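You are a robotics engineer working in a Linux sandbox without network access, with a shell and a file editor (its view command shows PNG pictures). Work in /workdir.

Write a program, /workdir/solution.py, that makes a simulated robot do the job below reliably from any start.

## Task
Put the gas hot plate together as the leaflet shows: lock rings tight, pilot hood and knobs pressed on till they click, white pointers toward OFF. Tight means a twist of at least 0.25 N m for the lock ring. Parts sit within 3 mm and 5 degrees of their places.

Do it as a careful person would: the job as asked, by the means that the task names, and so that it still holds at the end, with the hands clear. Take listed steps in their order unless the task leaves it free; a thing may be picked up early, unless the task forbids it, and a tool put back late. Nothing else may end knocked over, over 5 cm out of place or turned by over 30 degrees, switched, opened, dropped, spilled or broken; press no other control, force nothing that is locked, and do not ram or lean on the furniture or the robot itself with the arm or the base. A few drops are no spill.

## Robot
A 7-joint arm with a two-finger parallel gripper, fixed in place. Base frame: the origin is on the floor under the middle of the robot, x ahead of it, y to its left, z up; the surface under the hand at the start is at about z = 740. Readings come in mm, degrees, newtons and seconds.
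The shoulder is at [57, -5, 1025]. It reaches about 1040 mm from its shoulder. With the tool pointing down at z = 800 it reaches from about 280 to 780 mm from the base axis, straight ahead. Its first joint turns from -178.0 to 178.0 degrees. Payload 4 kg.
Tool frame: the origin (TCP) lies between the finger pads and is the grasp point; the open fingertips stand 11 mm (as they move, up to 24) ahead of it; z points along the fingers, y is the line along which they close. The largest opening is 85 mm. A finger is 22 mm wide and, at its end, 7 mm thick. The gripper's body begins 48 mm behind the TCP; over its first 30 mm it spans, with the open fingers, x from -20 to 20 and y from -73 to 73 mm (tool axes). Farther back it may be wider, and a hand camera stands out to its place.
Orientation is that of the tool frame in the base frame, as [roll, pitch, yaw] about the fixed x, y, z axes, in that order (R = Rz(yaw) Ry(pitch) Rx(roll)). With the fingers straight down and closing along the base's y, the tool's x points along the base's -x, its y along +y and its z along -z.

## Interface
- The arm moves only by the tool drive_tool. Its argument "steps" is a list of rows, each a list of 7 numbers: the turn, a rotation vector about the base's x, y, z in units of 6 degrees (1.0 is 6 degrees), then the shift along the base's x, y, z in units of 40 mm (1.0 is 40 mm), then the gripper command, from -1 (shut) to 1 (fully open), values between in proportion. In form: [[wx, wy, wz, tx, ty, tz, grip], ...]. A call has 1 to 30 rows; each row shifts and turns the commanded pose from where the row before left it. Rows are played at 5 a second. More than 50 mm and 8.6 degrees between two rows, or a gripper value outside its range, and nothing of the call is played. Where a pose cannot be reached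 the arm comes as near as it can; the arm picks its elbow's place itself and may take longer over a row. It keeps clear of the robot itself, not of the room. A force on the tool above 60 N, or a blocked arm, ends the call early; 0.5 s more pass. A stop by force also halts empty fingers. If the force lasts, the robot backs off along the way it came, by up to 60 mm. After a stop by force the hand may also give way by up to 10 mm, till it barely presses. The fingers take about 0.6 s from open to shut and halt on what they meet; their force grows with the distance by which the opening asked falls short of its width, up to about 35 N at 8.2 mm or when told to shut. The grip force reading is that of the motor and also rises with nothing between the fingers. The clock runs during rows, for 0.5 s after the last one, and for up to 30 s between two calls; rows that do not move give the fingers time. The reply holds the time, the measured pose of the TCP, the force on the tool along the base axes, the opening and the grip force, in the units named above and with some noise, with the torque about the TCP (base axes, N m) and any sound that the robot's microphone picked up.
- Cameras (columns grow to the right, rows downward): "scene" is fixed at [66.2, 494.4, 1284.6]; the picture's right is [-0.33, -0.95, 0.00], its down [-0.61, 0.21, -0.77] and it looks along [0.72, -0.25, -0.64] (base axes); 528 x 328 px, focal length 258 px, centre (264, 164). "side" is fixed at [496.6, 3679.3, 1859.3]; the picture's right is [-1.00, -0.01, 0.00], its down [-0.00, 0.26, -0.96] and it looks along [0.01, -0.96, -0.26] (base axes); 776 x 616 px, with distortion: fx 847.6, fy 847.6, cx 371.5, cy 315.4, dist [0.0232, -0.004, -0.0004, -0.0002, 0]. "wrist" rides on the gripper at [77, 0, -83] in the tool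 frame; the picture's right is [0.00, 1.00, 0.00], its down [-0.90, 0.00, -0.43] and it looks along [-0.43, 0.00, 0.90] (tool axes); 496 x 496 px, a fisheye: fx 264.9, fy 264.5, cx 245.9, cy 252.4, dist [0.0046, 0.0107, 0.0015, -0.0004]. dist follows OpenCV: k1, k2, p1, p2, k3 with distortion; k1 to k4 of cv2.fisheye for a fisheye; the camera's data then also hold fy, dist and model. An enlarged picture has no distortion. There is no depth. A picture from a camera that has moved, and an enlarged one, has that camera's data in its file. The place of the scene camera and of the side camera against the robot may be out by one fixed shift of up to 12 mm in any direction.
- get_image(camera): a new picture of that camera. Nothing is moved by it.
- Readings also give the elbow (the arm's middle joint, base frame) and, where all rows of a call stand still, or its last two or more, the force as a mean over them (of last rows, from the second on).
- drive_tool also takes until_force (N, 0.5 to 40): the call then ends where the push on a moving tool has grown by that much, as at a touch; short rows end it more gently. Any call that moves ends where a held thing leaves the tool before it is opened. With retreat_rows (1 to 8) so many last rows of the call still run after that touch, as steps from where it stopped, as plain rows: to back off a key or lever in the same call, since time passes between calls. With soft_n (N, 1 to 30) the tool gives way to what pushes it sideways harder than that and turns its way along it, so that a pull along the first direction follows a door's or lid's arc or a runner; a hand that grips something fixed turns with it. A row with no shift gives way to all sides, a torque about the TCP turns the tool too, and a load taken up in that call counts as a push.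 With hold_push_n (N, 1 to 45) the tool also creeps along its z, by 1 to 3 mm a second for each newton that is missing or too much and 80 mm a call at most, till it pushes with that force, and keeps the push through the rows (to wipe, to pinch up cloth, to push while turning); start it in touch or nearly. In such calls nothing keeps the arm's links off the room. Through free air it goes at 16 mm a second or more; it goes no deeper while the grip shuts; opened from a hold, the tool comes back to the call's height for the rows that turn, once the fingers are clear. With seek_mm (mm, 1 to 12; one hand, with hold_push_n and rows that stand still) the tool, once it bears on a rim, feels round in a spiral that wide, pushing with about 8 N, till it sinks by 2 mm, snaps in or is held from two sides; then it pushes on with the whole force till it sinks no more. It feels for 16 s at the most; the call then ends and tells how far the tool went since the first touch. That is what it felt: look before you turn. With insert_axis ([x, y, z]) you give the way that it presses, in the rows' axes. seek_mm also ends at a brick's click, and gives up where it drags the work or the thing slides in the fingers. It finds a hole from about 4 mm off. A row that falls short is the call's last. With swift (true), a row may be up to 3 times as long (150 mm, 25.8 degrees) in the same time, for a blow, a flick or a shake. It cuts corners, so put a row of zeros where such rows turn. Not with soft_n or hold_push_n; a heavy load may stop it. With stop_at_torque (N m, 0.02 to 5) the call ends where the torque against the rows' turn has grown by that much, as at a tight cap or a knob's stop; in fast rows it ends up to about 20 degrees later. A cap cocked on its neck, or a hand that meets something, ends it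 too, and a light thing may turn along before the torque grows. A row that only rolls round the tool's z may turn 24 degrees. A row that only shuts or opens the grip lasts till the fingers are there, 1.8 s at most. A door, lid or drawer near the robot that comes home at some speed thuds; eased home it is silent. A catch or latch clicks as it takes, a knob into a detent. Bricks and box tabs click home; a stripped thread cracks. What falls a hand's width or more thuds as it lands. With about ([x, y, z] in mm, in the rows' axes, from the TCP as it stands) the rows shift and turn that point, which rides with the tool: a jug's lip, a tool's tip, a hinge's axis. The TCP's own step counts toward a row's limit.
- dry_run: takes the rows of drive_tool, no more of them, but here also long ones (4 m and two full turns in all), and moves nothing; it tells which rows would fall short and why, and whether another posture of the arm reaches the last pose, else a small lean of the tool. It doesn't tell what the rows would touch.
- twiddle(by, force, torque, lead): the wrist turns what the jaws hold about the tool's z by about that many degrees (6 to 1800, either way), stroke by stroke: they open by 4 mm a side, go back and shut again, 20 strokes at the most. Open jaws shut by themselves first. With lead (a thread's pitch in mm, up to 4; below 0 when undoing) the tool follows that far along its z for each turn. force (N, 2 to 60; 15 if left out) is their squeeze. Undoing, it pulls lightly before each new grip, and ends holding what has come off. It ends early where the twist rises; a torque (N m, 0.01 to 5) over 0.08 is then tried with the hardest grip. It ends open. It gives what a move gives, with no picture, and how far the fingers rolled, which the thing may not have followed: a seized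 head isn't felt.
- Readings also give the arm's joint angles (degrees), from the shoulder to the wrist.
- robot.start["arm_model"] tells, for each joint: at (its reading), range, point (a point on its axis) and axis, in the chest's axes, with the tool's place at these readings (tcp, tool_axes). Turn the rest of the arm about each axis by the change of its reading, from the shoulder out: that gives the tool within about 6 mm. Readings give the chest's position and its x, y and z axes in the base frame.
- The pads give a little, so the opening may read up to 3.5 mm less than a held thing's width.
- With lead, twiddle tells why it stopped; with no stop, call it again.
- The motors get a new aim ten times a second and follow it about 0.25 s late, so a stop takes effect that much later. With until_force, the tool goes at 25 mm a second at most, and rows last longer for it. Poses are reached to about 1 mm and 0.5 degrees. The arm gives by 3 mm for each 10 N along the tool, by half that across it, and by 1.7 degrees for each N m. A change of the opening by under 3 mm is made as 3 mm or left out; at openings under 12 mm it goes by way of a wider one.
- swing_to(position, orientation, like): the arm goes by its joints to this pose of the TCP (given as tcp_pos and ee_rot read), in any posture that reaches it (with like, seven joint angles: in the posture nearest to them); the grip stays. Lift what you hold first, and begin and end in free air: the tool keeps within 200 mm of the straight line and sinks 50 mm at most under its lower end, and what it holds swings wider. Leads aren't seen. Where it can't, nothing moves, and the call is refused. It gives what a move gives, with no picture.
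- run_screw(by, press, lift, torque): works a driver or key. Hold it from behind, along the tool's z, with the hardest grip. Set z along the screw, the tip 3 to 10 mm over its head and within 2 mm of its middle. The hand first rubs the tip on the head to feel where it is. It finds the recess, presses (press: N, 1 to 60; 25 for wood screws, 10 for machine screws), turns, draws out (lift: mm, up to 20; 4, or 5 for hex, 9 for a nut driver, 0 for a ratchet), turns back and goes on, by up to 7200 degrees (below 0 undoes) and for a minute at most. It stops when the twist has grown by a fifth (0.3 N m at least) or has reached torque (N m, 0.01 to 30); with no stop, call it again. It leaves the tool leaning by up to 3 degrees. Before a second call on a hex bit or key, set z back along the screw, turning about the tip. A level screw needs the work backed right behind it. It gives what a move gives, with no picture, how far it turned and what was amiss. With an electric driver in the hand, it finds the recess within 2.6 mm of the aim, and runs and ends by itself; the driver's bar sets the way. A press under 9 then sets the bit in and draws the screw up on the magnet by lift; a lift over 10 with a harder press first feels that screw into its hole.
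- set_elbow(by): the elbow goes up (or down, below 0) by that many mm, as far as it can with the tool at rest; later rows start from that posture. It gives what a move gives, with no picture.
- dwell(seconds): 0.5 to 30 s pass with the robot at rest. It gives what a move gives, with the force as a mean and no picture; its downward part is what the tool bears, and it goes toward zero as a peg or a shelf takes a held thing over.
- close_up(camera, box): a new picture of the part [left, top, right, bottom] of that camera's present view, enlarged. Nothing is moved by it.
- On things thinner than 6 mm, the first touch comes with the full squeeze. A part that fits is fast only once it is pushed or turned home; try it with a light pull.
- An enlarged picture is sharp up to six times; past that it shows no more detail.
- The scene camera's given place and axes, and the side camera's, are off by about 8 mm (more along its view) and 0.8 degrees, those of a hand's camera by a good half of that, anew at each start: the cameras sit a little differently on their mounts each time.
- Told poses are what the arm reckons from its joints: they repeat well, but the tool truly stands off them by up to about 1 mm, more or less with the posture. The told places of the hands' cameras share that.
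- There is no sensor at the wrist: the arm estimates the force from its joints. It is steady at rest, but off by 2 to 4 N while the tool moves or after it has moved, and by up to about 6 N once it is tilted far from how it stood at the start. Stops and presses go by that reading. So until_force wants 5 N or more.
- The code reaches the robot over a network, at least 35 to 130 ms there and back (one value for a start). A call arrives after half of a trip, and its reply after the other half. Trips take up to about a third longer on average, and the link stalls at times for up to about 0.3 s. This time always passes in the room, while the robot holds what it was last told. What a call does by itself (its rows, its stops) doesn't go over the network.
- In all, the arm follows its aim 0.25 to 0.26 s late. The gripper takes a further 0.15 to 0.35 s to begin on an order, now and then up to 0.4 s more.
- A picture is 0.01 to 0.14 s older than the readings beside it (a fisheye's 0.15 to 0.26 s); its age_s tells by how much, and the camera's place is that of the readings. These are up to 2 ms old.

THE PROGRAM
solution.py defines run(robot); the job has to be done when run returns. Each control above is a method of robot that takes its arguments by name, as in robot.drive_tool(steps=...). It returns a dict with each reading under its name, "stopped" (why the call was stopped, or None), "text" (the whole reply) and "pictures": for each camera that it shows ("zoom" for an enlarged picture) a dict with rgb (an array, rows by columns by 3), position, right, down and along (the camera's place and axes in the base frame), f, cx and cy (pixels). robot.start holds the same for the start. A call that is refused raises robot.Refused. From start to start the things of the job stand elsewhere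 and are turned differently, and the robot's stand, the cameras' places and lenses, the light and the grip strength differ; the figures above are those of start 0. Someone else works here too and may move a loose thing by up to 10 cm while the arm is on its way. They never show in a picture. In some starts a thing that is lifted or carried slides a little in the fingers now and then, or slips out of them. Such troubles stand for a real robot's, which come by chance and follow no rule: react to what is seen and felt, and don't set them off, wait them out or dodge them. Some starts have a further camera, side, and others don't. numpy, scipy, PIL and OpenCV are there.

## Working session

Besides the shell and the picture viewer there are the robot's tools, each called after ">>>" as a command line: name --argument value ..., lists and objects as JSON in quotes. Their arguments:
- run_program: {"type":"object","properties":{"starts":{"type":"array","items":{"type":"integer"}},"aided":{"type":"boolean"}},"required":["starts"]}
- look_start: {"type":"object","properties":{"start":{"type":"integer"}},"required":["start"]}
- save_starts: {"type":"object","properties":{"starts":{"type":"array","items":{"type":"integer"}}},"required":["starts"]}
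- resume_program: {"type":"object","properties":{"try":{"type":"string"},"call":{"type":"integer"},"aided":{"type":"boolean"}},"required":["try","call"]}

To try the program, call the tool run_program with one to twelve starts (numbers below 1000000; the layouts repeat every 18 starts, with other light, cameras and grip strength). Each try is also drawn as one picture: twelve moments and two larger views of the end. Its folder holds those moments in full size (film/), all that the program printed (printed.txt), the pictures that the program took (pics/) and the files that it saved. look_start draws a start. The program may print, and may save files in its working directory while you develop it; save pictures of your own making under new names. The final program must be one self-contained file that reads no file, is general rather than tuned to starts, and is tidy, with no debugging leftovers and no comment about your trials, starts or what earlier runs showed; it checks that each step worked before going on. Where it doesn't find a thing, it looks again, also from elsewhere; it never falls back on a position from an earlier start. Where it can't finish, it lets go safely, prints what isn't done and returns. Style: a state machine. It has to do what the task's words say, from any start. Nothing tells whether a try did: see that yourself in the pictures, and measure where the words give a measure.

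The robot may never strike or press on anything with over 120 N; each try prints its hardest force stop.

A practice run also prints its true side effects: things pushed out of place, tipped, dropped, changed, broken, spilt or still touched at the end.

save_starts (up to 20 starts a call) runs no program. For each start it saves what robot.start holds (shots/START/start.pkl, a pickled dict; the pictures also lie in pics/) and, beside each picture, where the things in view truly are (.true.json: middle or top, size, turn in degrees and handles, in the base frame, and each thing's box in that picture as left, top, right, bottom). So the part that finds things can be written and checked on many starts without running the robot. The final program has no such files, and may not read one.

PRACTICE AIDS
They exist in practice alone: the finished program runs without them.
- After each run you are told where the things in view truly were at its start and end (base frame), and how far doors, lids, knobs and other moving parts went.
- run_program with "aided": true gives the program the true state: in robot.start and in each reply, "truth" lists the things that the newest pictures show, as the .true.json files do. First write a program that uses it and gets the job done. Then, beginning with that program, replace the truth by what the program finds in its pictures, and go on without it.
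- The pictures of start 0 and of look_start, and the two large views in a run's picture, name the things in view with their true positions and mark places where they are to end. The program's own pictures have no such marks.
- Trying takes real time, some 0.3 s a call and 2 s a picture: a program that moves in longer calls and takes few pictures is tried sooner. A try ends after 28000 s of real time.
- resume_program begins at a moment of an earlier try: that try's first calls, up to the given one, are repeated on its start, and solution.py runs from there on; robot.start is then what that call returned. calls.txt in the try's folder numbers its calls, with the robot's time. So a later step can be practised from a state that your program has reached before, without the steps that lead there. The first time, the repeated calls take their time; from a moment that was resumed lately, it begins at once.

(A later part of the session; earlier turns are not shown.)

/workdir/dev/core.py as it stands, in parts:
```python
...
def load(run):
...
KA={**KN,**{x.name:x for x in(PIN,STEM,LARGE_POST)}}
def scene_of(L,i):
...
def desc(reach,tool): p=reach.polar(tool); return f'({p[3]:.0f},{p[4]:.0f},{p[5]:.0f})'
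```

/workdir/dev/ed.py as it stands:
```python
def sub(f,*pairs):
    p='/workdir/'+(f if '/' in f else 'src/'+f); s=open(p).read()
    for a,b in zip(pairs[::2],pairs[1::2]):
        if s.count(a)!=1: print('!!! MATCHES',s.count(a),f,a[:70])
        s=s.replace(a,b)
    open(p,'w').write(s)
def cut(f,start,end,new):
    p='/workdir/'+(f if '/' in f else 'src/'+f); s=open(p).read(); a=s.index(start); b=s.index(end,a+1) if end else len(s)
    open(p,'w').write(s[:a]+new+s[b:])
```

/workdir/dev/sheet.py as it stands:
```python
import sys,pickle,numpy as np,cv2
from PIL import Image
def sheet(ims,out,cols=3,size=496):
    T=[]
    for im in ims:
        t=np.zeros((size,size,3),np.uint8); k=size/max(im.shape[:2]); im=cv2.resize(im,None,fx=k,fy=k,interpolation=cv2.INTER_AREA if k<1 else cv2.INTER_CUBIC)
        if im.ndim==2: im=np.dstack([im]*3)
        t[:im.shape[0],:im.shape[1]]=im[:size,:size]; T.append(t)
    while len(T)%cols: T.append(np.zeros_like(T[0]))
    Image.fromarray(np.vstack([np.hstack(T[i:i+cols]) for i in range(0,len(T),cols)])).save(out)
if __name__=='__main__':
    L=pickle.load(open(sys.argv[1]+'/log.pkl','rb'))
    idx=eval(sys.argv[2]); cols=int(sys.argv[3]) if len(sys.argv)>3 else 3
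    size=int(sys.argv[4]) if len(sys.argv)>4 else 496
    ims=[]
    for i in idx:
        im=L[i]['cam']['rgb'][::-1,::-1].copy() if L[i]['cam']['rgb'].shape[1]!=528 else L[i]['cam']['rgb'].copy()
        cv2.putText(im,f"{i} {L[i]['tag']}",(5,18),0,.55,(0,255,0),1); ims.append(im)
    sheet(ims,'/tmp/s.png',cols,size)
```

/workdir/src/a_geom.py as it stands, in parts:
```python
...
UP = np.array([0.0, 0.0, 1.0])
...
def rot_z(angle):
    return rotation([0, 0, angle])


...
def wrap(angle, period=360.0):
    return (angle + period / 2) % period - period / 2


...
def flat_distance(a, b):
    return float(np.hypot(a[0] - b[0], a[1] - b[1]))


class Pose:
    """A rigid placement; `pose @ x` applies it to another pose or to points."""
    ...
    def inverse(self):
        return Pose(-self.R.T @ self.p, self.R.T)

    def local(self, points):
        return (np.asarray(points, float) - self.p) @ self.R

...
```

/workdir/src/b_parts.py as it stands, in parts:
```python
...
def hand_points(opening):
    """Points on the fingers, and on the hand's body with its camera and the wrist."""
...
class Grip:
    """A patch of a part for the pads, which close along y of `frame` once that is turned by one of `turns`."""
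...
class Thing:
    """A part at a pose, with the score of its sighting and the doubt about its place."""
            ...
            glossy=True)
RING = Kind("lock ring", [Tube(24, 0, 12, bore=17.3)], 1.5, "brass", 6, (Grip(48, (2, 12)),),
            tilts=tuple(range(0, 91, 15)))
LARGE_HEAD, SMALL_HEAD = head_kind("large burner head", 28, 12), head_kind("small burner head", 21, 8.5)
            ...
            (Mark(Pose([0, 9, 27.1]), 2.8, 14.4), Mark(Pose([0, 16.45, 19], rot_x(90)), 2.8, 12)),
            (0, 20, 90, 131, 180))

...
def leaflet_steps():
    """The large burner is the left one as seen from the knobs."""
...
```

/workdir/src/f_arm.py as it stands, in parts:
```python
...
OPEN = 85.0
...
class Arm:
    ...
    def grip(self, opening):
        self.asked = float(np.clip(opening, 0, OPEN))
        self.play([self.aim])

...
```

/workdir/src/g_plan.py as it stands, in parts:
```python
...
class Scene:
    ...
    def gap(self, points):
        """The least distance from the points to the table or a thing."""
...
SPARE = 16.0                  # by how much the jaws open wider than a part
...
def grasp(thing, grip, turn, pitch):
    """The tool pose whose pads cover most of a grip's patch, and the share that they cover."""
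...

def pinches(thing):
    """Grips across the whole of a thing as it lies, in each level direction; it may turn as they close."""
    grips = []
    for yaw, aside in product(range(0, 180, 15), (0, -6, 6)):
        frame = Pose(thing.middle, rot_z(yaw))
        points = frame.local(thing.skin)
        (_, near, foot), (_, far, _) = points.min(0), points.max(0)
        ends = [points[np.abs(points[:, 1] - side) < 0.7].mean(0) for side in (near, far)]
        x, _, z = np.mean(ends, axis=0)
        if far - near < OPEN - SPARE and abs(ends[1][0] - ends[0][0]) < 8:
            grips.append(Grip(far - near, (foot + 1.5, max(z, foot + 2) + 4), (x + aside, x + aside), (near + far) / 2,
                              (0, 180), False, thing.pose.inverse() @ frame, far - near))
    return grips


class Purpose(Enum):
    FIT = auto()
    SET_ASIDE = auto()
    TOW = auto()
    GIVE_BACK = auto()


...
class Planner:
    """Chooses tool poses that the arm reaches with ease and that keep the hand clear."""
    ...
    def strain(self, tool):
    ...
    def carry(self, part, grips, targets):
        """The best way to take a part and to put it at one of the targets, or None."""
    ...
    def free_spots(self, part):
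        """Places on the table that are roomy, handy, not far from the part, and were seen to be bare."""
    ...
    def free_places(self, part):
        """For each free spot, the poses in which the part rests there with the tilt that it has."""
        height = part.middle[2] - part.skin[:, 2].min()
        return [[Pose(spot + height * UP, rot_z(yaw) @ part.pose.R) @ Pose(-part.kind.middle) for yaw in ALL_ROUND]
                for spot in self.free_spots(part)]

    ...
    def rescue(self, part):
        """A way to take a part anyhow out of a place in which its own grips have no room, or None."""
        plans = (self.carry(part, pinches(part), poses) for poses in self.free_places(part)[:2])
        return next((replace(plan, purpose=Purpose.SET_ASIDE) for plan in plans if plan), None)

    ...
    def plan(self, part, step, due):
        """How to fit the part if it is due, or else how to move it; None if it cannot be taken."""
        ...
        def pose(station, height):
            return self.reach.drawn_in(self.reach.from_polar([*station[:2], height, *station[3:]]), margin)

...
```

View /tmp/s.png

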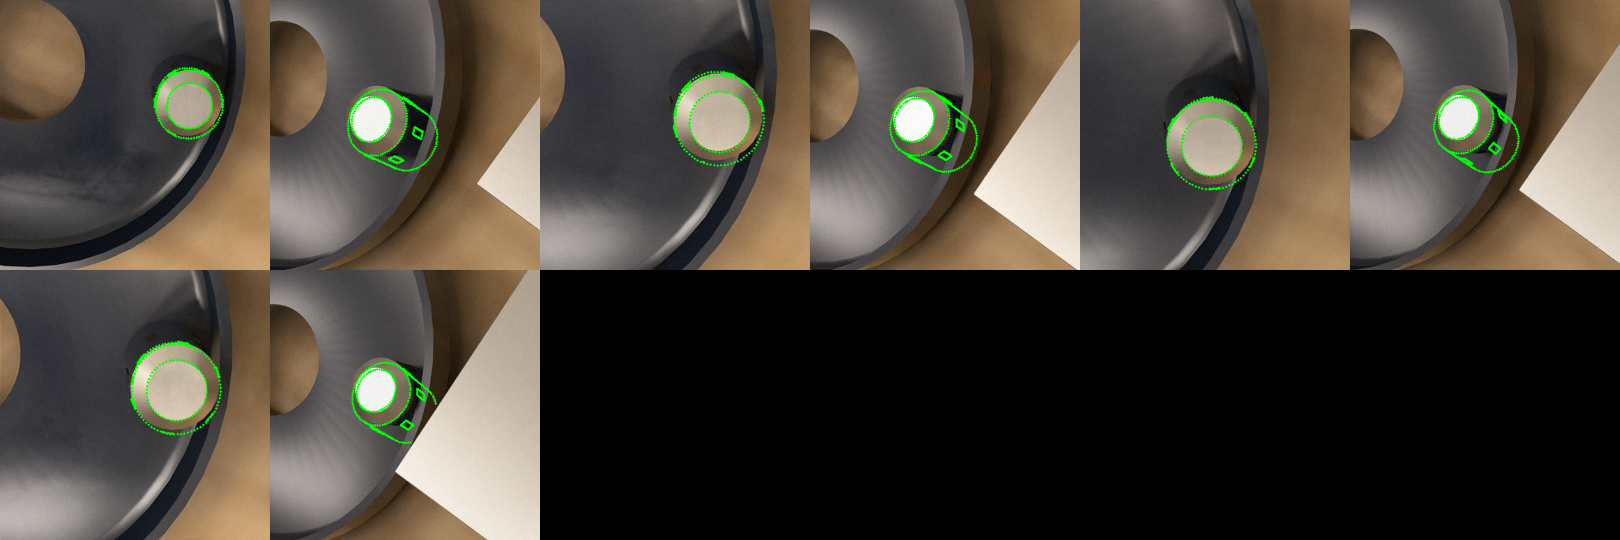

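```bash
cd /workdir/dev; cat > t2.py <<'E'
import sys,time; sys.path.insert(0,'/workdir/dev')
from core import *
def case(run,i):
    L=load(run); sc,reach=scene_of(L,i+1); pl=Planner(sc,reach)
    a,p,R,_=L[i+1]['st']['part']; part=Thing(KA[a],Pose(p,R)); sc.loose=[t for t in sc.loose if flat_distance(t.middle,part.middle)>1]
    return sc,reach,pl,part
CASES=('033_start100',22),('033_start103',34),('033_start112',73),('033_start105',203)
if __name__=='__main__':
  for run,i in CASES:
    sc,reach,pl,part=case(run,i); C=Counter(); best=[]
    for g in pinches(part):
        for turn,pitch in product(g.turns,range(-65,66,5)):
            tool,cover=grasp(part,g,turn,pitch); f,b=(tool@p for p in hand_points(round(g.width+SPARE)))
            s=pl.strain(tool); bg=sc.gap(b); fg=sc.gap(f+UP)
            if cover>.2: best.append((min(bg-2,fg-1.1),'yaw %.0f'%wrap((part.pose@g.frame).yaw+turn-sc.plate.yaw),pitch,'x %.0f cover %.2f strain %.1f body %.1f finger %.1f'%(g.xs[0],cover,s,bg,fg),np.isfinite(s)))
    print(run,len(pinches(part)),len(pl.free_spots(part)))
    for r in sorted(best,reverse=True)[:2]+sorted([b for b in best if b[-1]],reverse=True)[:3]: print('   ',*r[1:-1])
  L=load('033_start105'); sheet([cv2.imdecode(L[j]['cam']['jpg'],1) for j in (202,203,209,211,212,218)],'/tmp/s.png',6,270)
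E
python3 t2.py
```

```text
033_start100 27 8
    yaw -70 -50 x 7 cover 0.86 strain inf body -0.2 finger -0.7
    yaw -70 -45 x 7 cover 0.83 strain 13.1 body 11.2 finger -1.7
    yaw -70 -45 x 7 cover 0.83 strain 13.1 body 11.2 finger -1.7
    yaw -70 -40 x 7 cover 0.80 strain 9.5 body 7.7 finger -2.6
    yaw -70 -35 x 7 cover 0.84 strain 7.0 body 4.0 finger -3.6
033_start103 36 8
    yaw 6 -35 x 6 cover 0.86 strain inf body 15.2 finger 3.4
    yaw -174 35 x -6 cover 0.86 strain inf body 15.7 finger 3.4
    yaw 6 -15 x 6 cover 0.83 strain 6.5 body 1.9 finger 2.0
    yaw -174 15 x -6 cover 0.83 strain 8.3 body 1.9 finger 2.0
    yaw -9 -25 x 6 cover 0.86 strain 9.7 body 5.1 finger 0.1
033_start112 36 8
    yaw 4 0 x 6 cover 0.86 strain inf body 9.5 finger 6.2
    yaw -176 0 x -6 cover 0.86 strain inf body 9.5 finger 6.2
    yaw -131 55 x -6 cover 0.81 strain 11.1 body -5.0 finger -5.6
    yaw -131 65 x -6 cover 0.78 strain 15.5 body -6.2 finger -3.8
    yaw 49 -50 x 6 cover 0.83 strain 9.6 body -6.4 finger -6.7
033_start105 15 8
    yaw -46 65 x -6 cover 0.89 strain 16.0 body 4.1 finger 0.7
    yaw -136 65 x -6 cover 0.86 strain 15.8 body 4.3 finger 0.1
    yaw -46 65 x -6 cover 0.89 strain 16.0 body 4.1 finger 0.7
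    yaw -136 65 x -6 cover 0.86 strain 15.8 body 4.3 finger 0.1
    yaw -46 60 x -6 cover 0.89 strain 14.4 body 7.2 finger 0.0
```

View /tmp/s.png

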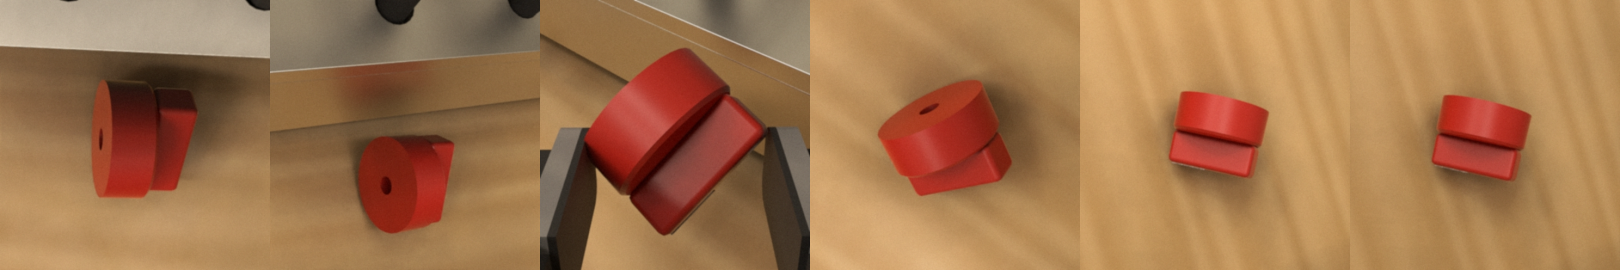

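```bash
cd /workdir/dev; python3 - <<'E'
from ed import *
cut('g_plan.py','def pinches(thing):','class Purpose(Enum):','''def pinches(thing, along):
    """Grips across the whole of a thing as it lies, in level directions from `along` on; it may turn in them."""
    grips = []
    for yaw, aside in product(along + np.arange(0, 180, 15), (0, -6, 6)):
        frame = Pose(thing.middle, rot_z(yaw))
        points = frame.local(thing.skin)
        low, high = points.min(0), points.max(0)
        (x, y, z), width = (low + high) / 2, high[1] - low[1]
        if width < OPEN - SPARE:
            grips.append(Grip(width, (low[2] + 1.5, z + 5), (x + aside, x + aside), y, (0, 180), False,
                              thing.pose.inverse() @ frame, width))
    return grips


''')
sub('g_plan.py','''        plans = (self.carry(part, pinches(part), poses) for poses in self.free_places(part)[:2])
''','''        grips = pinches(part, self.scene.plate.yaw)
        plans = (self.carry(part, grips, poses) for poses in self.free_places(part)[:2])
''')
sub('b_parts.py','(0, 20, 90, 131, 180))','(0, 20, 90, 105, 131, 180))','''6, (Grip(48, (2, 12)),),
            tilts=''','''6,
            (Grip(48, (2, 12)), *(Grip(10.6, (2, 12), y=side * 18.7, steady=False) for side in (-1, 1))),
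            tilts=''')
E
cat > t3.py <<'E'
import sys; sys.path.insert(0,'/workdir/dev')
from t2 import *
for run,i in CASES:
    sc,reach,pl,part=case(run,i); step=next(s for s in leaflet_steps() if s.kind is part.kind); sc.loose.append(part); t=time.time()
    p=pl.plan(part,step,True); print(run,p and (p.purpose.name,round(p.cost,1),round(p.grip.width,1),desc(reach,part.pose@p.hold.inverse())),round(time.time()-t))
E
python3 t3.py; timeout 500 python3 ttumb.py "03[0-9]_*" 'ONLY="knob"' 2>&1 | tail
```

```text
033_start100 ('SET_ASIDE', np.float64(11.9), np.float64(22.2), '(-1,-20,-2)') 36
033_start103 None 44
033_start112 ('SET_ASIDE', np.float64(14.4), 10.6, '(-33,-10,-73)') 3
033_start105 ('SET_ASIDE', np.float64(7.3), np.float64(37.5), '(6,-19,17)') 36
Still running in the background as job /tmp/bash_jobs.1000/015eebee83b9 (pid 10142).
```

```bash
cat /tmp/bash_jobs.1000/015eebee83b9/stdout | tail -30; cd /workdir; wc -l src/*.py; cat dev/build.sh
```

```text
033_start100 ('SET_ASIDE', np.float64(11.9), np.float64(22.2), '(-1,-20,-2)') 36
033_start103 None 44
033_start112 ('SET_ASIDE', np.float64(14.4), 10.6, '(-33,-10,-73)') 3
033_start105 ('SET_ASIDE', np.float64(7.3), np.float64(37.5), '(6,-19,17)') 36
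  214 src/a_geom.py
  207 src/b_parts.py
  227 src/c_vision.py
   90 src/d_plate.py
  212 src/e_find.py
  241 src/f_arm.py
  359 src/g_plan.py
  537 src/h_job.py
 2087 total
#!/bin/bash
cd /workdir; cat src/[a-z]_*.py > solution.py; for f in "$@"; do cat dev/$f >> solution.py; done; python3 -m py_compile solution.py
python3 dev/undef.py
```

```bash
cd /workdir; cat src/h_job.py
```

```text
# ---------------------------------------------------------------- the job

TABLE = 740.0                 # as the task tells it; the plate's top is then felt
HOVER = 45.0
TOUCH = 8.0                   # N
RING_PITCH = 1.5
THREAD_START = 2.5            # a ring that sinks nearer than this to its seat has not met the thread
MOST_FASTENINGS, MOST_TROUBLES, MOST_SURVEYS, MOST_STATES = 3, 24, 6, 260
CALIBRATION_VIEWS = (-120, 0, 0, 215), (-60, 15, 110, 240), (0, 0, 0, 200), (60, 15, -110, 240), (120, 0, 0, 215)
PECKS = [rot_z(137.5 * count)[:, 0] * 0.55 * np.sqrt(count) for count in range(20)]


class State(Enum):
    FIND_PLATE = auto()
    CALIBRATE = auto()
    SURVEY = auto()
    CHOOSE = auto()
    LOCATE = auto()
    PICK = auto()
    TOW = auto()
    SET_ASIDE = auto()
    SEAT = auto()
    PRESS = auto()
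    TIGHTEN = auto()
    CHECK = auto()
    RECOVER = auto()
    SEEK = auto()
    FINISH = auto()


class Job:
    """The state machine: each state is the method of its name, and returns the next state."""

    def __init__(self, robot):
        self.arm = Arm(robot)
        self.reach = self.arm.reach
        self.steps = leaflet_steps()
        self.rough_plate = self.scene = self.planner = None
        self.part = self.plan = None
        self.target = None        # the pose that the present step's part is to end in
        self.part_look = self.plate_look = None   # the aims and pictures that show what a slip has changed
        self.suspects = []        # where a lost part may be
        self.disturbed = set()    # kinds of which one may lie in any way
        self.fastenings = None    # tries that are left to make the part fast, once it is on its socket
        self.fast = False
        self.unsure = []          # fitted parts that neither clicked nor came tight
        self.surveys = 0

    def run(self):
        state, troubles = State.FIND_PLATE, 0
        for _ in range(MOST_STATES):
            if state is State.FINISH or troubles >= MOST_TROUBLES:
                break
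            try:
                state = getattr(self, state.name.lower())()
            except (Trouble, ValueError) as trouble:
                print(f"{state.name}: {trouble}")
                state, troubles = State.RECOVER, troubles + 1
        self.finish()

    @property
    def step(self):
        return self.steps[0]

    @property
    def socket(self):
        return Thing(self.step.socket, self.scene.plate @ Pose(self.step.place))

    # ------------------------------------------------------------ ways and looks

    def within_reach(self, tool):
        return self.reach.drawn_in(tool, 4 if self.arm.hold is None else 20)

    def travel(self, goal):
        """Up, across and down to a pose."""
        arm = self.arm
        load = np.empty((0, 3)) if arm.hold is None else arm.hold @ self.part.kind.skin
        way = self.planner.crossing(arm.polar, goal, max(arm.asked, arm.opening), load)
        if length(way[0].p - arm.aim.p) > 10:
            arm.move(way[0])
        arm.follow(way, 22 if len(load) else 32)
        if length(goal.p - arm.aim.p) > 0.1:
            arm.move(goal)

    def rise(self, height=HOVER, way=UP):
        """Lifts the hand; a last joint that is wound up rolls back on the way."""
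        arm = self.arm
        if arm.aim.p[2] < TABLE + 260:
            arm.follow([self.within_reach(arm.aim.shifted(far * way) @ Pose(R=rot_z(0.3 * far * arm.winding)))
                        for far in (6, height)], 12)

    def withdraw(self):
        """Takes the hand up and back toward the robot, into the plain posture."""
        azimuth = self.reach.azimuth(self.scene.plate.p)
        goal = Pose(self.reach.point(azimuth, 420, self.scene.table + 280), tool_axes(azimuth))
        if self.arm.contorted:
            self.rise(goal.p[2] - self.arm.aim.p[2])
            self.arm.swing(goal)
        else:
            self.travel(goal)

    def overlook(self, point, distance, unlike=None):
        """Goes, with open jaws, where the camera looks down on the point; if a view is given, from another side."""
        arm, azimuth, tools = self.arm, self.reach.azimuth(point), []
        if self.scene.plate_distance(point) < 0:
            point = np.array([*point[:2], max(point[2], self.scene.plate.p[2])])
        for swing, lean, roll in product((0, -50, 50), range(10, 65, 5), (0, -40, 40)):
            tool = arm.aimed_at(point, distance, tool_axes(azimuth + swing, lean) @ rot_z(roll))
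            eye = tool @ arm.mount.p
            if (not blocked([self.scene.body], eye + grid((-30, 30), (-30, 30), 0), point).any()
                    and (unlike is None or angle_between(eye - point, unlike.camera.p - point) > 30)):
                tools.append(tool)
        _, best = self.planner.easiest(tools, OPEN)
        if best is None:
            raise Trouble("there is no pose to look from")
        arm.asked = OPEN
        self.travel(tools[best])

    def scan(self):
        """Takes in a new picture of the loose parts; returns it with the aim from which it was taken."""
        view = self.arm.look()
        self.scene.update(view, list(dict.fromkeys(step.kind for step in self.steps)))
        return self.arm.aim, view

    def overview(self):
        """Scans from where the plate's top shows clear of the fingers."""
        middle = self.scene.plate @ [0, -20, 0]
        self.overlook(middle - 40 * rot_z(self.reach.azimuth(middle))[:, 0], 270)
        if self.arm.contorted:
            self.arm.swing(self.arm.aim)
        return self.scan()

    def close_view(self, *things, margin=9.0):
        view = self.arm.zoom(np.vstack([thing.skin[::5] for thing in things]), margin)
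        return view.behind([self.scene.body, *self.scene.fitted])

    def held(self):
        return Thing(self.part.kind, self.arm.tool @ self.arm.hold)

    def refit_hold(self, view):
        """Measures how the part sits in the fingers; where that has changed much, chooses its target anew."""
        arm, plan, expected = self.arm, self.plan, self.held().pose
        fit = fit_held(view, self.part.kind, arm.hold)
        hold, target = arm.tool.inverse() @ fit.pose, plan.target
        if length(fit.pose.turn_to(expected)) > 6 or length(fit.pose.p - expected.p) > 4:
            _, target = self.planner.putting(hold, plan.grip.width + SPARE, plan.targets)
        if fit.support > 0.5:
            arm.hold = hold
        if fit.support <= 0.5 or target is None:
            self.planner.failed.append(self.part.pose @ plan.hold.inverse())
            raise Trouble(f"the {self.part.kind.name} does not sit well in the fingers")
        plan.target = target

    def let_go(self):
        self.part.pose = self.held().pose
        self.arm.hold = None
        self.arm.grip(self.arm.opening + SPARE)

    def leave(self):
        self.let_go()
        self.scene.loose.append(self.part)
        self.rise(HOVER, -self.arm.aim.R[:, 2] if self.plan.purpose is Purpose.TOW else UP)

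    def put_down(self, depth):
        """Lowers the part till it touches, and leaves it there; a touch above the table has to be felt twice."""
        goal = self.arm.aim.shifted(-depth * UP)
        if self.arm.feel(goal, 2, 5) and self.held().skin[:, 2].min() > self.scene.table + 6:
            self.arm.feel(goal, 2, TOUCH)
        self.leave()

    def seated(self, pose, slack=0.0):
        """Whether this is the pose of the present step's part on its place, or up to `slack` above it."""
        step, plate = self.step, self.scene.plate
        turn = 0 if step.turns is ALL_ROUND else abs(wrap(pose.yaw - plate.yaw, 360 / len(step.turns)))
        offset = plate.local(pose @ step.kind.middle) - step.place - step.seat * UP - step.kind.middle
        return length(offset - np.clip(offset[2], 0, slack) * UP) < 3 and max(pose.tilt, turn) < 5

    def complete_step(self, look):
        self.scene.fitted.append(Thing(self.steps.pop(0).kind, self.target))
        self.plate_look, self.fastenings, self.fast = look, None, False
        return State.CHOOSE

    # ------------------------------------------------------------ finding things

    def find_plate(self):
        start = self.reach.azimuth(self.arm.tool.p) / 2
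        for radius, azimuth in product((500, 570), sorted(range(-90, 91, 30), key=lambda a: abs(a - start))):
            self.arm.swing(Pose(self.reach.point(azimuth, radius, TABLE + 290), tool_axes(azimuth, 15)))
            self.rough_plate = find_plate(self.arm.look(), TABLE + PLATE_HEIGHT)
            if self.rough_plate:
                return State.CALIBRATE
        print("The hot plate was not found.")
        return State.FINISH

    def calibrate(self):
        """Measures the camera's mount and the plate's pose from several sides, and feels the plate's top."""
        arm, azimuth, views = self.arm, self.reach.azimuth(self.rough_plate.p), []
        for roll, lean, aside, distance in CALIBRATION_VIEWS:
            point = self.rough_plate.p + aside * rot_z(azimuth)[:, 1]
            arm.arc(arm.aimed_at(point, distance, tool_axes(azimuth, lean) @ rot_z(roll)))
            views.append(arm.look())
        _, plate = calibrate(views, self.rough_plate, arm.mount, 0.05)
        arm.asked = 20
        touch = Pose(plate.p + rot_z(azimuth) @ [-45, 0, tip_reach(arm.asked)], tool_axes(azimuth))
        arm.arc(touch.shifted(60 * UP))
        arm.move(touch.shifted(14 * UP))
        if not arm.feel(touch.shifted(-14 * UP), 2, 6):
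            raise Trouble("the plate's top was not felt")
        plate.p[2] = arm.tool.p[2] - tip_reach(arm.opening)
        self.rise(60)
        arm.mount, plate = calibrate(views, plate, arm.mount, 1)
        plate = face_plate(views, plate)
        self.scene = Scene(plate, Palette(views, plate), self.reach.shoulder)
        self.planner = Planner(self.scene, self.reach)
        return State.SURVEY

    def survey(self):
        """Looks over the table till all parts are known; further from elsewhere if the next one is not."""
        scene, needed = self.scene, Counter(step.kind for step in self.steps)
        self.surveys += 1
        scene.mistaken.clear()
        self.plate_look = self.plate_look or self.overview()
        self.arm.asked = OPEN
        for rounds in ([(520, 280, 15, range(-44, 45, 22)), (680, 320, 32, range(44, -45, -22))],
                       [(430, 260, 10, range(-75, 76, 30)), (620, 250, 22, range(77, -78, -22))],
                       [(370, 250, 0, range(-60, 61, 30)), (780, 330, 42, (66, 50, 34, -34, -50, -66))]):
            for radius, height, lean, offsets in rounds:
                for azimuth in self.reach.azimuth(scene.plate.p) + np.array(offsets):
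                    pose = Pose(self.reach.point(azimuth, radius, scene.table + height), tool_axes(azimuth, lean))
                    if self.reach.allows(pose, 12) and np.isfinite(self.planner.crowding(pose, OPEN)):
                        self.travel(pose)
                        self.scan()
                    if not needed - Counter(thing.kind for thing in scene.loose if thing.score > 0.68):
                        return State.CHOOSE
            if scene.of_kind(self.step.kind) and self.surveys < 3:
                break
        return State.CHOOSE

    def choose(self):
        if not self.steps:
            return State.FINISH
        if self.suspects:
            self.part = self.suspects.pop(0)
            return State.LOCATE
        place = self.scene.plate @ self.step.place

        def merit(thing):
            alone = not any(overlap(thing, other) for other in self.scene.loose if other is not thing)
            return (thing.doubt == 0, alone, min(thing.score, 0.75), -flat_distance(thing.middle, place))

        self.part = max(self.scene.of_kind(self.step.kind), key=merit, default=None)
        if self.part:
            return State.LOCATE
        if self.surveys < MOST_SURVEYS:
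            return State.SURVEY
        print(f"The {self.step.kind.name} was not found.")
        return State.FINISH

    def make_out(self, part):
        """The fit of a part that the camera looks down on; from two sides if it does not lie as it was laid out."""
        scene, kind = self.scene, part.kind
        if kind not in self.disturbed:
            fit = examine(self.close_view(part), part, scene.table)
            if fit.support > 0.55:
                return fit
        seat = scene.plate @ (self.step.place + self.step.seat * UP)
        levels = scene.levels(part) + ([seat[2]] if flat_distance(seat, part.middle) < 30 else [])
        first = self.close_view(part, margin=kind.extent / 2 + 10 + part.doubt)
        likely = sorted(likely_poses(first, part, kind.tilts, levels, kind.extent + part.doubt),
                        key=lambda pose: sunk(kind, pose, scene.plate) > 0.9)
        part = Thing(kind, likely[0])
        self.overlook(part.middle, 280 if kind.large else 215, first)
        second = self.close_view(part, margin=kind.extent / 2 + 20)
        return examine_tumbled([first, second], kind, likely, levels, scene.plate)

    def locate(self):
        """Looks at the part and its neighbours from close by, and plans how to take it."""
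        scene, kind = self.scene, self.part.kind
        self.overlook(self.part.middle, 260 if kind.large else 215)
        self.part_look = self.scan()
        sighting = next((thing for thing in scene.of_kind(kind)
                         if flat_distance(thing.middle, self.part.middle) < 45), None)
        if sighting is None and kind not in self.disturbed:
            return State.CHOOSE
        fit = self.make_out(sighting or self.part)
        if sighting:
            scene.loose.remove(sighting)
        if fit.support < 0.42 or scene.has_fitted(Thing(kind, fit.pose)):
            scene.mistaken += [sighting] if sighting else []
            return State.CHOOSE
        if kind is RING and self.part.pose.tilt > 150 and fit.pose.tilt < 30:
            fit.pose = RING.turned_over(fit.pose)
        self.part, self.suspects = Thing(kind, fit.pose), []
        if kind is self.step.kind and self.seated(fit.pose, self.step.slack * self.step.needs_fastening):
            self.target = Pose(scene.plate @ (self.step.place + self.step.seat * UP), rot_z(fit.pose.yaw))
            self.fastenings = MOST_FASTENINGS
            return self.fastening() if self.step.needs_fastening else self.complete_step(self.overview())
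        scene.enter(self.part)
        step = next(step for step in self.steps if step.kind is kind)
        self.plan = self.planner.plan(self.part, step, step is self.step)
        if self.plan:
            return State.PICK
        self.part = scene.blocker(self.part)
        if self.part is None:
            raise Trouble(f"the {kind.name} lies where the hand cannot take it")
        return State.LOCATE

    def seek(self):
        """Finds where a part has got to, by what has changed since it was taken."""
        scene, kind, hand = self.scene, self.part.kind, self.arm.tool.p
        self.disturbed.add(kind)
        self.rise(60)
        self.fastenings, self.arm.asked = None, OPEN
        found = [Thing(kind, self.part.pose, 0.3, 12), scene.beneath(hand, kind)]
        for aim, before in self.part_look, self.plate_look:
            self.travel(aim)
            _, now = self.scan()
            found += [scene.suspect(now, pixel, kind, score)
                      for pixel, score in arrivals(before, now, kind, scene.palette, scene.table + 35)]
            found = [thing for thing in found if not scene.gone(now, thing)]
        self.suspects = distinct(found, lambda thing: thing.score)[:4]
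        return State.CHOOSE

    # ------------------------------------------------------------ moving a part

    def confirm(self, reach, support):
        """Checks that the part still lies where it was seen, and measures it anew."""
        fit = refit([self.close_view(self.part)], self.part, reach)
        if fit.support < support or flat_distance(fit.pose.p, self.part.pose.p) > 1.5 * reach:
            self.planner.failed.append(self.part.pose @ self.plan.hold.inverse())
            raise Trouble(f"the {self.part.kind.name} is not where it was")
        self.part.pose = fit.pose

    def reach_in(self, goal, way):
        """Brings the open fingers around a part; what they touch twice is in their way."""
        if self.arm.feel(goal, 4, TOUCH):
            self.arm.move(self.arm.aim.shifted(5 * way))
            if self.arm.feel(goal, 2, TOUCH):
                self.planner.failed.append(goal)
                raise Trouble("the fingers met something")

    def pick(self):
        arm, part, plan = self.arm, self.part, self.plan
        above = self.within_reach((part.pose @ plan.hold.inverse()).shifted(60 * plan.approach))
        if arm.contorted and self.reach.joints(above)[5] < 10:
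            self.withdraw()
        arm.asked = plan.grip.width + SPARE
        self.travel(above)
        self.confirm(3, 0.33)
        tool = part.pose @ plan.hold.inverse()
        arm.move(self.within_reach(tool.shifted(30 * plan.approach)))
        self.reach_in(tool, plan.approach)
        self.confirm(2, 0.2)
        arm.grip(0)
        if not max(1.0, plan.grip.width - plan.grip.give) < arm.opening < plan.grip.width + 3.5:
            self.planner.failed.append(tool)
            raise Trouble(f"the jaws closed to {arm.opening:.0f} mm")
        arm.hold = plan.hold
        self.scene.loose.remove(part)
        if plan.purpose is Purpose.TOW:
            return State.TOW
        self.rise(HOVER, plan.approach)
        self.refit_hold(self.close_view(self.held()))
        return State.SEAT if plan.purpose is Purpose.FIT else State.SET_ASIDE

    def tow(self):
        self.arm.feel(self.plan.target @ self.arm.hold.inverse(), 5, 2 * TOUCH)
        self.leave()
        return State.LOCATE

    def set_aside(self):
        tool = self.plan.target @ self.arm.hold.inverse()
        self.travel(self.within_reach(tool.shifted(HOVER * UP)))
        self.arm.move(tool.shifted(15 * UP))
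        self.put_down(19)
        return State.LOCATE if self.part.kind is self.step.kind else State.CHOOSE

    def align(self):
        """From above the socket, measures both it and the held part; returns the part's pose when seated."""
        arm, step, plan, socket = self.arm, self.step, self.plan, self.socket

        def hidden(tool):
            return (blocked([Thing(step.kind, tool @ arm.hold), *self.scene.fitted], socket.skin, tool @ arm.mount.p)
                    | hand_hides(tool.local(socket.skin), arm.mount.p, arm.opening)).sum()

        self.travel(min((self.within_reach((plan.target @ arm.hold.inverse()).shifted(shift))
                         for shift in grid((0, -14, 14), (0, -14, 14), step.entry + 26)), key=hidden))
        view = self.close_view(self.held(), socket)
        self.refit_hold(view)
        view = view.behind([self.held(), *self.scene.fitted])
        fit = max((refit([view], socket, reach, 0) for reach in (1.5, 3)), key=lambda fit: fit.support)
        return plan.target.shifted((fit.pose.p - socket.pose.p) * [1, 1, 0]) if fit.support > 0.4 else plan.target

    def seat(self):
        """Lowers the part onto its socket; where it bears on a rim, tries again a little to the side."""
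        arm, step = self.arm, self.step
        arm.heard = ""
        for count, offset in enumerate(PECKS):
            if count % 5 == 0:
                self.target = self.align()
            tool = (self.target @ arm.hold.inverse()).shifted(offset)
            arm.settle(tool.shifted((step.entry + 3.5) * UP))
            arm.feel(tool.shifted(-3 * UP), 2, TOUCH)
            height = self.held().pose.p[2] - self.target.p[2]
            if step.kind is RING and height < THREAD_START:
                arm.hold, self.part.pose = RING.turned_over(arm.hold), RING.turned_over(self.part.pose)
                raise Trouble("the ring is the wrong way up for its thread")
            if height < step.slack:
                break
            if height > step.entry + 5:
                raise Trouble(f"the {step.kind.name} meets something above its place")
            arm.move(arm.aim.shifted((tool.p[2] + step.entry + 3 - arm.aim.p[2]) * UP), 8)
        else:
            self.planner.failed.append(self.target @ arm.hold.inverse())
            raise Trouble(f"the {step.kind.name} does not go onto its place")
        if step.clicks:
            arm.push(26)
        self.let_go()
        self.fastenings, self.fast = MOST_FASTENINGS, "snap" in arm.heard and step.clicks
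        self.rise()
        return self.fastening()

    # ------------------------------------------------------------ making a part fast

    def fastening(self):
        """What comes next for a part that was let go on its socket."""
        if self.fast or not self.step.needs_fastening or not self.fastenings:
            return State.CHECK
        self.fastenings -= 1
        return State.PRESS if self.step.clicks else State.TIGHTEN

    def press(self):
        """Presses on the part's top with shut fingers."""
        arm, top = self.arm, self.target @ (self.part.kind.top * UP)
        tools = [Pose(top, tool_axes(self.reach.azimuth(top), lean) @ rot_z(roll)) @ Pose(-tip_reach(0) * UP)
                 for lean in range(0, 33, 4) for roll in (0, -45, 45, -90, 90)]
        _, best = self.planner.easiest(tools, 0)
        if best is None:
            raise Trouble("the fitted part is out of reach")
        arm.asked, arm.heard = 0, ""
        self.travel(self.within_reach(tools[best].shifted(30 * UP)))
        arm.settle(tools[best].shifted(12 * UP))
        if arm.feel(tools[best].shifted(-8 * UP), 2, TOUCH):
            arm.push(38)
        self.fast = "snap" in arm.heard
        self.rise()
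        return self.fastening()

    def tighten(self):
        """Screws the ring down with the hand on the post's axis, till the twist rises."""
        arm, target = self.arm, self.target
        tips = np.array([*target.p[:2], max(self.part.pose.p[2] + 1.5, target.p[2] + 2.5)])
        tools = (Pose(tips, tool_axes(self.reach.azimuth(tips), lean)) @ Pose(-tip_reach(2 * RING.radius) * UP)
                 for lean in range(9))
        tool = next((tool for tool in tools if self.reach.allows(tool, 2)), None)
        if tool is None:
            raise Trouble("the post is out of reach")
        arm.asked = 2 * RING.radius + SPARE
        self.travel(self.within_reach(tool.shifted(35 * UP)))
        arm.settle(self.reach.drawn_in(tool.shifted(16 * UP), 0))
        self.reach_in(arm.aim.shifted(tool.p - arm.tool.p), UP)
        arm.heard = ""
        for _ in range(4):
            if arm.call("twiddle", by=720, force=15, torque=0.45 if self.fastenings > 1 else 0.32, lead=RING_PITCH):
                break
        arm.aim, arm.asked = arm.tool, arm.opening
        self.fast = "rose to the torque" in arm.heard
        self.part.pose = target
        self.rise()
        return self.fastening()

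    def shows_seated(self):
        """Whether the part shows on its place; a cap is faint against its bowl, and also has to hide its head."""
        kind = self.step.kind
        part = Thing(kind.with_inner_edges(), self.target)
        views = [self.close_view(part)]
        if kind in CAPS:
            fit = refit(views, part, 3)
            shows = fit.support > 0.15 and refit(views, self.socket, 3).support < 0.55
        else:
            fit = fit_shape(views, part.kind, part.pose, [1.5, 1.5, 2, 3, 3, 4 if kind.symmetry else 0], 3)
            shows = fit.support > 0.3
        return shows and self.seated(side_up(views, kind, fit.pose))

    def check(self):
        """A step is done when its part has clicked or come tight, or else shows on its place."""
        look = self.overview()
        if not (self.fast or self.shows_seated()):
            print(f"The {self.step.kind.name} does not show on its place.")
            return State.SEEK
        if self.step.needs_fastening and not self.fast:
            self.unsure.append(self.step.kind.name)
        return self.complete_step(look)

    # ------------------------------------------------------------ after a trouble, and the end

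    def recover(self):
        """Gets the hand clear; a part that is still held goes back onto the table."""
        arm = self.arm
        arm.rest()
        if arm.lost_hold:
            arm.hold = None
            return State.SEEK
        if arm.hold is None:
            arm.grip(arm.opening + SPARE)
            self.rise()
            if self.scene is None:
                return State.FIND_PLATE
            if arm.contorted:
                self.withdraw()
            return State.CHOOSE if self.fastenings is None else self.fastening()
        self.disturbed.add(self.part.kind)
        if self.plan.purpose in (Purpose.TOW, Purpose.GIVE_BACK):
            self.put_down(250)
            return State.LOCATE
        self.rise(30)
        target = self.planner.free_place(self.held(), arm.hold, arm.opening + SPARE) or self.part.pose
        self.plan = replace(self.plan, target=target, purpose=Purpose.GIVE_BACK)
        return State.SET_ASIDE

    def finish(self):
        """Lets go of what is held, leaves the hand high and drawn back, and tells how the job stands."""
        try:
            if self.arm.hold is not None:
                self.put_down(250)
            self.rise(20)
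            if self.scene:
                self.withdraw()
        except Trouble as trouble:
            print(f"FINISH: {trouble}")
        undone = [f"{name} (on its place, but maybe not fast)" for name in self.unsure]
        undone += [step.kind.name for step in self.steps]
        print("Not done: " + ", ".join(undone) if undone else "The hot plate is put together.")


def run(robot):
    Job(robot).run()
```

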